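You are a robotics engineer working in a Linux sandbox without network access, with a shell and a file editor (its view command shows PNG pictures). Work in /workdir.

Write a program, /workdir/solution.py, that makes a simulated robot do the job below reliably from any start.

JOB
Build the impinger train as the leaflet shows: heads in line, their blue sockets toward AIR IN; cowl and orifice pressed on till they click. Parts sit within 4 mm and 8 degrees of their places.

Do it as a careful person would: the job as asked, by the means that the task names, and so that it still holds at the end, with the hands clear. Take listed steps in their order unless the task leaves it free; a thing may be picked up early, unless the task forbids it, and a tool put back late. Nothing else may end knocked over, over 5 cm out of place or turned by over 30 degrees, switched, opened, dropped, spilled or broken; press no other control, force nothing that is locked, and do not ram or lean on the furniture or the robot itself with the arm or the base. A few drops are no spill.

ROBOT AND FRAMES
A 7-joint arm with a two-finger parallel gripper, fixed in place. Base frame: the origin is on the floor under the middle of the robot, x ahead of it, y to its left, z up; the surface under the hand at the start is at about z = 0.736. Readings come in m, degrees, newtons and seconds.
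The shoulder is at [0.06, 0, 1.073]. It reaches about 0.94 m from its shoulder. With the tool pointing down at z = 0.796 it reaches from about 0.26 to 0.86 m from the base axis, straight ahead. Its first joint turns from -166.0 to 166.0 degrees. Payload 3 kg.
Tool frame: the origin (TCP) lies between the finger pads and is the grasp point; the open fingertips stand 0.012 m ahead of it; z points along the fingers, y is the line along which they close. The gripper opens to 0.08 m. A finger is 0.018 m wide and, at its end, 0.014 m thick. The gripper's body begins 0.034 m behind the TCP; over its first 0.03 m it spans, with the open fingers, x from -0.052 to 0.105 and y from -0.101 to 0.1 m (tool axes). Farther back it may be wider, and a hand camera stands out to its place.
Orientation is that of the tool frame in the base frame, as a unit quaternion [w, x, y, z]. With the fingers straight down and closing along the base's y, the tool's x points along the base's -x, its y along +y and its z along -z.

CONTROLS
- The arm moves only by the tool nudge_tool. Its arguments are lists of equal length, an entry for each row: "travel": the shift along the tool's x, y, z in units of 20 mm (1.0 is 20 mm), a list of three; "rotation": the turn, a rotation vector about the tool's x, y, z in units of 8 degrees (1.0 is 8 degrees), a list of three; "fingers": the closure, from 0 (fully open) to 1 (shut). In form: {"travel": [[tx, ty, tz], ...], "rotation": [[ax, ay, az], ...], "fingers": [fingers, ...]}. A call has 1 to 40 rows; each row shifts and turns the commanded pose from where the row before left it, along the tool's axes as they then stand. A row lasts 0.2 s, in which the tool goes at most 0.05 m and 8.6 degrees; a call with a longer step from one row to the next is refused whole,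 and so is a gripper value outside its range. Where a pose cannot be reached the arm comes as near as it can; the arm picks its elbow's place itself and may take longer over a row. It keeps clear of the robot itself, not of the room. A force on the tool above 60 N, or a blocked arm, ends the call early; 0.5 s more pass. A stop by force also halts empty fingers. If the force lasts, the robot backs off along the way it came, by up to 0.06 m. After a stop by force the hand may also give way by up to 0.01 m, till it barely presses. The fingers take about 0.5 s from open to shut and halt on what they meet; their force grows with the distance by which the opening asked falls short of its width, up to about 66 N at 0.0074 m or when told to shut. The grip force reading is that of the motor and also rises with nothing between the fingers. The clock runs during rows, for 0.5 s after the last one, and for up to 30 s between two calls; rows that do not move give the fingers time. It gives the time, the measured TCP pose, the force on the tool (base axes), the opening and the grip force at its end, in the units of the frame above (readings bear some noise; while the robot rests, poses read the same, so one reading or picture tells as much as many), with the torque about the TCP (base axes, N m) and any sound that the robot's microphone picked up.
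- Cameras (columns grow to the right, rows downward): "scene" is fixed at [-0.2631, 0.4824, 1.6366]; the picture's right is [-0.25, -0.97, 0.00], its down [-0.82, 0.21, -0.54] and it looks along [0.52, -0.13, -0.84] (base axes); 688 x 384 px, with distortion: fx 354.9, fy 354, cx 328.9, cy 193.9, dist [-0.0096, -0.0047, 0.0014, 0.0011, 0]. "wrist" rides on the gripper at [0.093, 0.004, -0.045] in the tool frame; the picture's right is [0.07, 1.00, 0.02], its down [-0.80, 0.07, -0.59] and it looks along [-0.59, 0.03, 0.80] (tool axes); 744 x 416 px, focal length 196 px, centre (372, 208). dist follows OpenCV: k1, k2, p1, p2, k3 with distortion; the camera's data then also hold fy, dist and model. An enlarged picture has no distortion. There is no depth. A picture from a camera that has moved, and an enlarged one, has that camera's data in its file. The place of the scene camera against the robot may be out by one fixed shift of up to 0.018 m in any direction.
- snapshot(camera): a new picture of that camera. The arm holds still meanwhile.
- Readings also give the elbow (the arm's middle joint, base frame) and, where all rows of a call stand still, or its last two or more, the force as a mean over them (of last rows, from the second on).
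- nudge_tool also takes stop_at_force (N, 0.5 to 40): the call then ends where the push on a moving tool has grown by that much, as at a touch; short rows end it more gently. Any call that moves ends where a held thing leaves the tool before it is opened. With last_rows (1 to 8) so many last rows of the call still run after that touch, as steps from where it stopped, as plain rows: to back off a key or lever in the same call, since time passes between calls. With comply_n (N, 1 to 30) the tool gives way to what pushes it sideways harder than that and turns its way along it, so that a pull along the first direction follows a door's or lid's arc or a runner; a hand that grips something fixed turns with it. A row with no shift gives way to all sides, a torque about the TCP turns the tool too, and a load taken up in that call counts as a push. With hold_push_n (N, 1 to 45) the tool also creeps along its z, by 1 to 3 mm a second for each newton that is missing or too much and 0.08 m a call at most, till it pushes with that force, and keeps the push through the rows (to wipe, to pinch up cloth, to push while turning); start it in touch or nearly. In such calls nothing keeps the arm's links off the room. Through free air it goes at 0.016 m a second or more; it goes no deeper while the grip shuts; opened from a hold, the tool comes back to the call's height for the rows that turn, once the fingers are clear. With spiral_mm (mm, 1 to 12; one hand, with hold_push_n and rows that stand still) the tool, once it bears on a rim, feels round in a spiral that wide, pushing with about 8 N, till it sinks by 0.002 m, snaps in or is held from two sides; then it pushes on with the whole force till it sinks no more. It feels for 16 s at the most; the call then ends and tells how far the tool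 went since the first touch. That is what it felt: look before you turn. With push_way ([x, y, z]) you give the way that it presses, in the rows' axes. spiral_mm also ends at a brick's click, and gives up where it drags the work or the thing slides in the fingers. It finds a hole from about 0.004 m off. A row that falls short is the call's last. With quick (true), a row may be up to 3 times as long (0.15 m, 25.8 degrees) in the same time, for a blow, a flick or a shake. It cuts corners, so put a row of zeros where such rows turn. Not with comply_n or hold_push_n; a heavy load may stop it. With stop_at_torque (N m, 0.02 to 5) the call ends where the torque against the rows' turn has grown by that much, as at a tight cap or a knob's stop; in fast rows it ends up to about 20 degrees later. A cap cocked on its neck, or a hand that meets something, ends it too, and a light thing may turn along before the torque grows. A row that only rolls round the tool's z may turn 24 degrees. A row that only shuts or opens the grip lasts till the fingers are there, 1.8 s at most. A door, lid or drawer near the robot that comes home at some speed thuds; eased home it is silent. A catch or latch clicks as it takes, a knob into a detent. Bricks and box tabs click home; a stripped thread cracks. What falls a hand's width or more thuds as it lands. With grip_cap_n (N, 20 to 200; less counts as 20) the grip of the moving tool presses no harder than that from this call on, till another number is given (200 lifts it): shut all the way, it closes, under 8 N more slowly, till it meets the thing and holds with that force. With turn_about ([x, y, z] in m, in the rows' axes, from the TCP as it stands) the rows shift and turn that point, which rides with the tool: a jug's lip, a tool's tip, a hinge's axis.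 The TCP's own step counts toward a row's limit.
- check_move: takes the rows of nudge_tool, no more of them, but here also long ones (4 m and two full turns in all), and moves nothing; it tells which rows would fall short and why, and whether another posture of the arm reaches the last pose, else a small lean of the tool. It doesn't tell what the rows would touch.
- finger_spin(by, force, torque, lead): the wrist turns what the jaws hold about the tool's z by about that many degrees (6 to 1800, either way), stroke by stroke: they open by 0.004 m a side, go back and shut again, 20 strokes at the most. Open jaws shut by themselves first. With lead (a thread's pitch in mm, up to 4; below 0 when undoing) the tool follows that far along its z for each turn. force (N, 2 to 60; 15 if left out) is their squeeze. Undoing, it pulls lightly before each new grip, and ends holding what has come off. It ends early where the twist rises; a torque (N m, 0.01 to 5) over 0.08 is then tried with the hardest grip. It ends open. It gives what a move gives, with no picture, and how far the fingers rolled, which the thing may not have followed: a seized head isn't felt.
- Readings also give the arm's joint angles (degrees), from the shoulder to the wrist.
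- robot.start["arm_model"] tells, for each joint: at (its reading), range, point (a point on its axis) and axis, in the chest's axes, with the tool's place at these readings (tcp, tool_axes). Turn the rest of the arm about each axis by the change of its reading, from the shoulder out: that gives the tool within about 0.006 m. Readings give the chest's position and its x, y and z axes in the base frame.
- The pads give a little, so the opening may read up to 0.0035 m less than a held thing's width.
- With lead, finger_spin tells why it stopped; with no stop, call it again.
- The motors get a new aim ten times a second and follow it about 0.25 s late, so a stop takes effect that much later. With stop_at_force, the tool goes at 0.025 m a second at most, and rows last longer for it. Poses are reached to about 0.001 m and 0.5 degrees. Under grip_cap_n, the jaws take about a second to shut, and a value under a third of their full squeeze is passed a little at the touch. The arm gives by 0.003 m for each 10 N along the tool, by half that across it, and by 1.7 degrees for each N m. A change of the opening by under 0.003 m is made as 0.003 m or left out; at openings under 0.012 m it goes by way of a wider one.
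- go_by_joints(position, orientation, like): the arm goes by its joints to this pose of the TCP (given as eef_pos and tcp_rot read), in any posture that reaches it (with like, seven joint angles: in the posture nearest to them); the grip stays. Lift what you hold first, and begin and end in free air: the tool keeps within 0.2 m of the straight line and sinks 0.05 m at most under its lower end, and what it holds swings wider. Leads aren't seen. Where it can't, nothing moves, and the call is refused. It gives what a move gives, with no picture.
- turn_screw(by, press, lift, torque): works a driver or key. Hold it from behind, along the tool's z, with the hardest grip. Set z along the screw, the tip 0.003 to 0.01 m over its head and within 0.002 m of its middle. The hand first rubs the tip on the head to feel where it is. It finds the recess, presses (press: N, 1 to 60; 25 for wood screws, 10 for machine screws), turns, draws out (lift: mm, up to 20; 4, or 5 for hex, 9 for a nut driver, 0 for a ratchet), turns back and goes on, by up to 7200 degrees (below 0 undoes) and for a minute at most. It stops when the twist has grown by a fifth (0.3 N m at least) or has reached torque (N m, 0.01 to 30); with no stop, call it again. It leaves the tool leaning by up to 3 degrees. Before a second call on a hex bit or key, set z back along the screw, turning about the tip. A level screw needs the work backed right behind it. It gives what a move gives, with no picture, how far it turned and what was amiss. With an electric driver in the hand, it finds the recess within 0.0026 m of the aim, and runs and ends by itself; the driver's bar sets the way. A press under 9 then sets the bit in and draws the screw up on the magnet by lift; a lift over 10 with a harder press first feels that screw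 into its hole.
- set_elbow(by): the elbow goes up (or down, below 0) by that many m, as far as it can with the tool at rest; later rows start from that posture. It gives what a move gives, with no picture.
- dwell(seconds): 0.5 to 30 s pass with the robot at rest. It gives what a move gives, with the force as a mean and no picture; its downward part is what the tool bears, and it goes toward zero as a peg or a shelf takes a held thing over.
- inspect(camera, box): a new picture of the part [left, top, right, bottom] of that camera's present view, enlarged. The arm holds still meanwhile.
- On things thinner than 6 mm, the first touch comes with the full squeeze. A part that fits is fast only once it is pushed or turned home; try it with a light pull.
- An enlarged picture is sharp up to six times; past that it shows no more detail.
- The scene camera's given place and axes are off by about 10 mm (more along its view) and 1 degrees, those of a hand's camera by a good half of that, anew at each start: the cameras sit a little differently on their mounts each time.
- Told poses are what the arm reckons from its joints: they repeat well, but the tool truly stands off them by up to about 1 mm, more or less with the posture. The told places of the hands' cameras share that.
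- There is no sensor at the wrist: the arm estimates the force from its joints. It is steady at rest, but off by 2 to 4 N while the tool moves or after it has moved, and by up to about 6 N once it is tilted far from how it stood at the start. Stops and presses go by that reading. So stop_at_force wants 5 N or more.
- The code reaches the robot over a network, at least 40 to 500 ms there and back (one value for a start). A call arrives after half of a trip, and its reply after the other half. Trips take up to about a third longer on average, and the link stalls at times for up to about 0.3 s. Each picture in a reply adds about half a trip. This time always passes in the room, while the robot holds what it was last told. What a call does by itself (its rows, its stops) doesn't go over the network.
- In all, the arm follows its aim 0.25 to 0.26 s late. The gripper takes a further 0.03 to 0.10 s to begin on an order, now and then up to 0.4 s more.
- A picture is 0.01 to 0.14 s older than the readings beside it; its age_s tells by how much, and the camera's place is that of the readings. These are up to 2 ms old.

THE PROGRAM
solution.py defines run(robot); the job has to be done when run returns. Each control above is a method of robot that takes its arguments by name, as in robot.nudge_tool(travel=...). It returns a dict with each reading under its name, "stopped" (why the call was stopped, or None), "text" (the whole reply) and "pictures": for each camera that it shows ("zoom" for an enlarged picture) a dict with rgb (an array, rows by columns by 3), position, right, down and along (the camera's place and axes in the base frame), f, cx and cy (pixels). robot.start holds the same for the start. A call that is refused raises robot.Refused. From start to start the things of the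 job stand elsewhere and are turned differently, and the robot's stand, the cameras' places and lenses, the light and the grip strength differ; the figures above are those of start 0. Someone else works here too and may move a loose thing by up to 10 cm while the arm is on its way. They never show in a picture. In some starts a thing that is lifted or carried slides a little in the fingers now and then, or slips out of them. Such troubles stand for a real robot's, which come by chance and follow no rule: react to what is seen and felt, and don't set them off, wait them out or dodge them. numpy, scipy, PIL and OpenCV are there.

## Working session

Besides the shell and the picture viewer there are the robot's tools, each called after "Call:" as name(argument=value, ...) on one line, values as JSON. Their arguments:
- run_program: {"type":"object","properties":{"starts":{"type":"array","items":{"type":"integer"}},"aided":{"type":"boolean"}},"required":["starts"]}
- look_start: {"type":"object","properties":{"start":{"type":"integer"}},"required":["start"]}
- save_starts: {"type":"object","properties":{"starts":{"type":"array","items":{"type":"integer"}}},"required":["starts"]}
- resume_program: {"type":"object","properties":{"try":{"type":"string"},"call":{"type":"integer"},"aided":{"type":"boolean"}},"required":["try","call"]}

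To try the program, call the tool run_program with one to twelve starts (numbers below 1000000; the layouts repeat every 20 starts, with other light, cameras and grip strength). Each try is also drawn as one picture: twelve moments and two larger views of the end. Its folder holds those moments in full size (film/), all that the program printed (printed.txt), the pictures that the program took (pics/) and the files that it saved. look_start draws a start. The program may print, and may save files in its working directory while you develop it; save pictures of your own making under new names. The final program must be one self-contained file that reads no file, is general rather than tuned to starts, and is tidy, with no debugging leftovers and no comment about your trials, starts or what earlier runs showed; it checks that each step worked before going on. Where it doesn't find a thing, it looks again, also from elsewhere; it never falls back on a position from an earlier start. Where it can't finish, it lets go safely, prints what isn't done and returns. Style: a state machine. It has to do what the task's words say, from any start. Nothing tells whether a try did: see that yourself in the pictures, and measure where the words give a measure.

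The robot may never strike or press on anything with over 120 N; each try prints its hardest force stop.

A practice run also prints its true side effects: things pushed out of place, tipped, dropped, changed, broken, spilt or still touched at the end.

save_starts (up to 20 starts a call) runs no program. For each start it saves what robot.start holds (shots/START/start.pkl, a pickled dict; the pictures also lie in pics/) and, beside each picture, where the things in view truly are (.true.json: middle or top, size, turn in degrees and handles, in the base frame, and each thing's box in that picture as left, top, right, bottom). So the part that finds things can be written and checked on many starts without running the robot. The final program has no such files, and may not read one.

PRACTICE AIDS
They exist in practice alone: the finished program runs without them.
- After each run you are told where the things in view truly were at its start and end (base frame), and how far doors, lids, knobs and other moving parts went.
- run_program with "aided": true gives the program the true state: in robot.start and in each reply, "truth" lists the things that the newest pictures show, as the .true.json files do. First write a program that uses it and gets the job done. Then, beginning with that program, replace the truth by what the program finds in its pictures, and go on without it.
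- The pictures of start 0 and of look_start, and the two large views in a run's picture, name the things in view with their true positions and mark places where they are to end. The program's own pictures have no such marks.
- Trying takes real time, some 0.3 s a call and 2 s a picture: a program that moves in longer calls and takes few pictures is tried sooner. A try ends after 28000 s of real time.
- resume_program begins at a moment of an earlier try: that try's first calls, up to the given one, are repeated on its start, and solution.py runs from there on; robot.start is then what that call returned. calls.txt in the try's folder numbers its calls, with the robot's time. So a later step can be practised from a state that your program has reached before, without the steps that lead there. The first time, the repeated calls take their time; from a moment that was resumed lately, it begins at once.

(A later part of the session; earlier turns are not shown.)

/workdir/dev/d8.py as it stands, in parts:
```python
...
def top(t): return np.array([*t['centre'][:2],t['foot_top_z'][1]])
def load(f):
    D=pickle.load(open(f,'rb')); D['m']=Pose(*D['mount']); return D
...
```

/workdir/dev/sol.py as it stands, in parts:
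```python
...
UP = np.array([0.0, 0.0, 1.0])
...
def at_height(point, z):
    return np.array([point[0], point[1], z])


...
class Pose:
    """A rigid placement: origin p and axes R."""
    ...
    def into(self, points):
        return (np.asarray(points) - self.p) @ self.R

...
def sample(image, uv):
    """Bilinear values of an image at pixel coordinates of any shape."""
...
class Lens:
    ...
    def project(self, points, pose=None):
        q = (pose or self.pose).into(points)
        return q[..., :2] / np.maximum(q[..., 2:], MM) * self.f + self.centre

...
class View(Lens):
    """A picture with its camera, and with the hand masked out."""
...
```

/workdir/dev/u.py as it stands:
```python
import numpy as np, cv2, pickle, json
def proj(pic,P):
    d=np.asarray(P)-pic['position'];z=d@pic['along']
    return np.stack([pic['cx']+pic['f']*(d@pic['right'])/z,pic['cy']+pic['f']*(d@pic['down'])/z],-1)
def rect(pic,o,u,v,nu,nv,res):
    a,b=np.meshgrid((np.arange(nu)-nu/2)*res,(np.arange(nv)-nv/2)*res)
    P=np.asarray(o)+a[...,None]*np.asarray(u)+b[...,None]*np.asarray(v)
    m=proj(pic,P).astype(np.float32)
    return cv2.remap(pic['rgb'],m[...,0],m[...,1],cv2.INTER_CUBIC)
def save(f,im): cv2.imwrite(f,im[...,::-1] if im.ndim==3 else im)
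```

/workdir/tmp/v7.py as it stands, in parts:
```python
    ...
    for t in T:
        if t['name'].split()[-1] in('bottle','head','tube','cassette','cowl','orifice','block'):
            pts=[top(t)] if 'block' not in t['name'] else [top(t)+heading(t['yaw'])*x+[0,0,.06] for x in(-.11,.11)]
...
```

View /workdir/tmp/a.png

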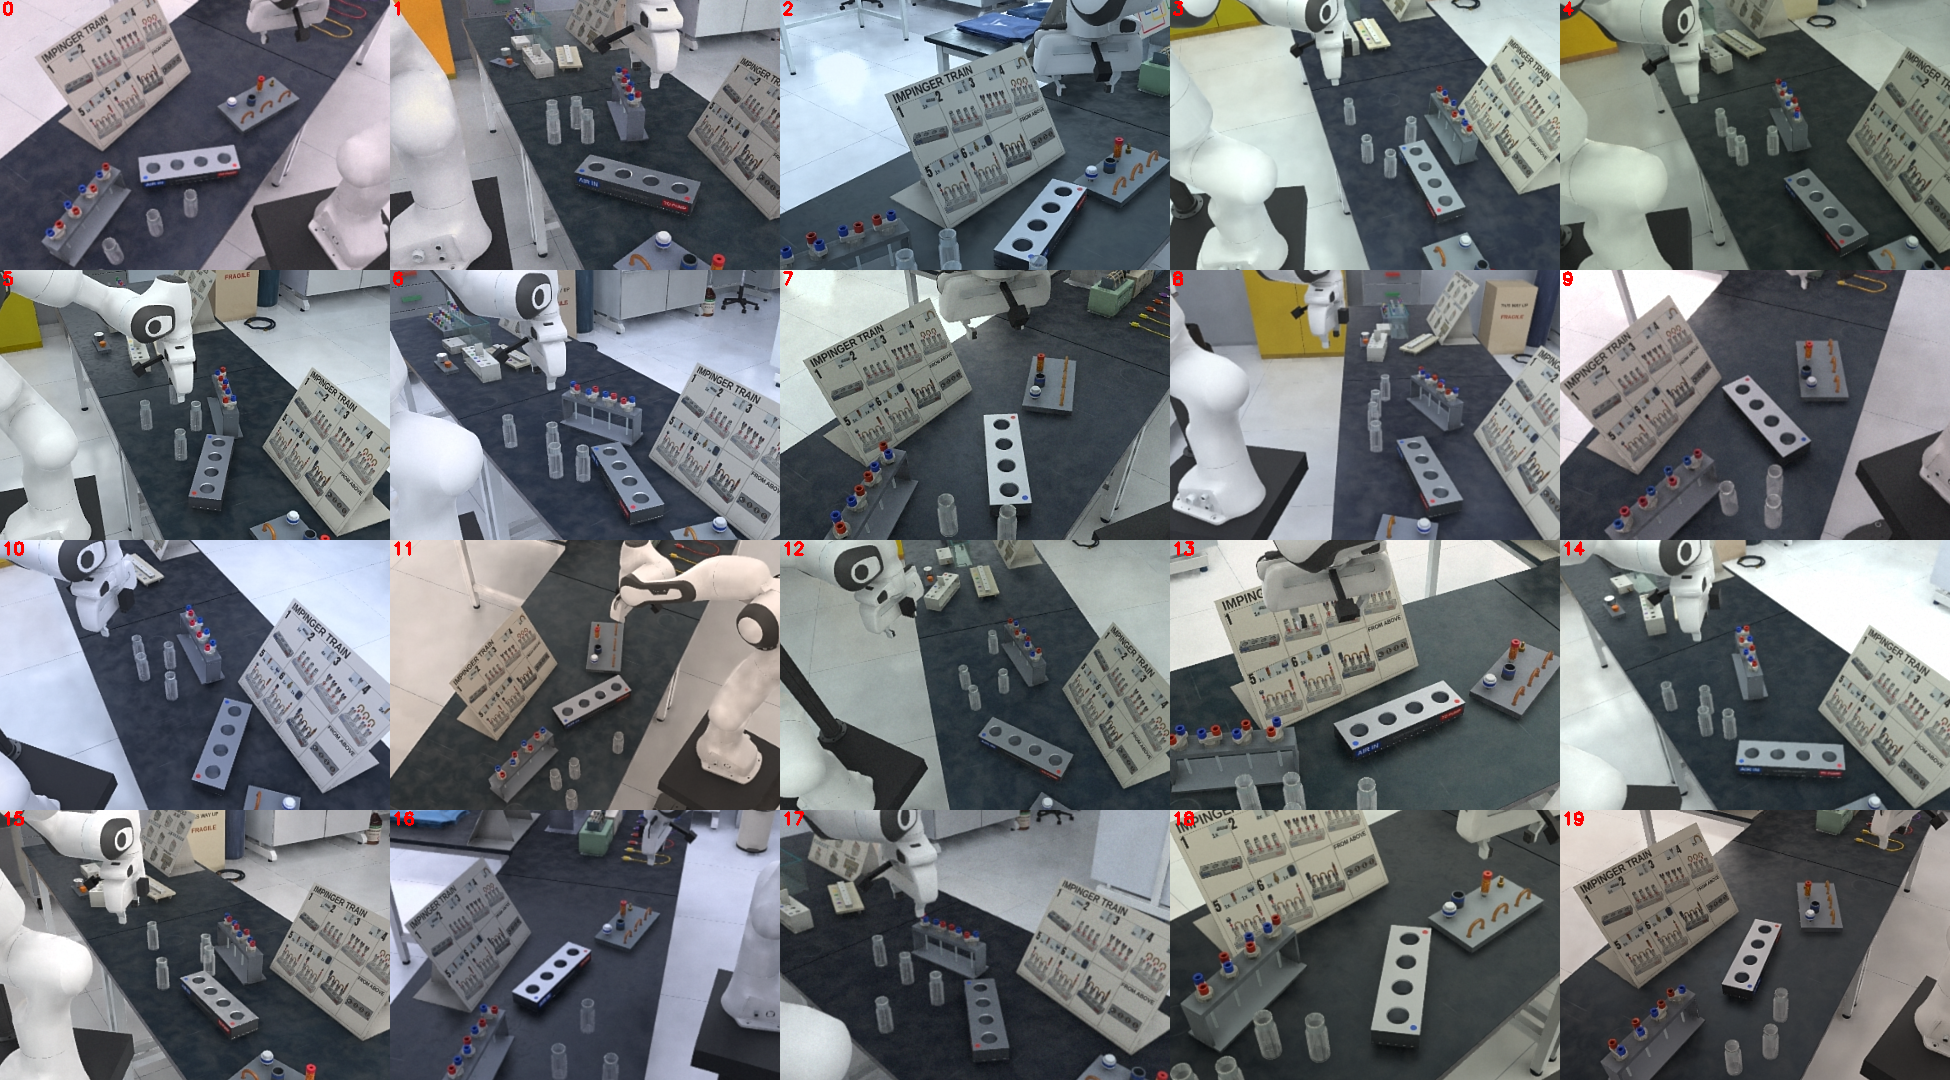

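```bash
cd /workdir && cat >> dev/d8.py <<'E'
def old(r,i,w=.03):
    CAL=pickle.load(open('tmp/cal8.pkl','rb')); cp,cR,bp,bR,s=CAL['runs/008_start18/log.pkl']
    l=pickle.load(open(f'runs/00{r}_start18/log.pkl','rb'))[i]
    return View(l['pic'],Pose(cp,cR),Pose(l['p'],l['R']),w),l['T'],s
E
cat > tmp/v8.py <<'E'
import sys; sys.path.insert(0,'dev')
from d8 import *
ims=[]
for r,i,n in((4,52,'head'),(4,10,'bottle'),(6,1,'cassette'),(5,49,'drying'),(5,71,'orifice'),(5,27,'link'),(5,60,'cowl')):
    v,T,s=old(r,i); t=min([t for t in T if n in t['name']],key=lambda t:np.linalg.norm(top(t)-v.tool.p),default=None)
    P=at_height(v.tool.p,top(t)[2]) if t else v.tool.p; print(n,t and np.round(v.tool.into(top(t))*1e3,1))
    W=22
    a,z=np.meshgrid(np.arange(-W*6,W*6)/6,np.arange(20*6,-130*6,-1)/6)
    im=sample(v.rgb,v.project(P+(a[...,None]*v.tool.R[:,1]+z[...,None]*UP)*s)).copy()
    im[:,W*6%30::30]=im[:,W*6%30::30]*.7+(0,70,0); im[::30]=im[::30]*.7+(0,70,0); im[::60]=im[::60]*.7+(70,0,0); im[120]=(255,255,0); im[:,W*6]=(255,255,0)
    im=im.clip(0,255).astype(np.uint8)
    for k in range(1,13): cv2.putText(im,str(k*10),(2,120+k*60),0,.4,(255,255,0))
    ims.append(im)
save('tmp/a.png',np.hstack(ims))
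E
python3 tmp/v8.py
```

```text
head [ -0.8   1.2 -13.3]
bottle [ 0.1 -0.3 -4.4]
cassette [ -0.6  -1.  -12.7]
drying [  2.   -1.8 -14.3]
orifice [ 3.8  0.2 -9.6]
link [ 1.1  0.9 -4.7]
cowl [  4.7  -0.8 -11.3]
```

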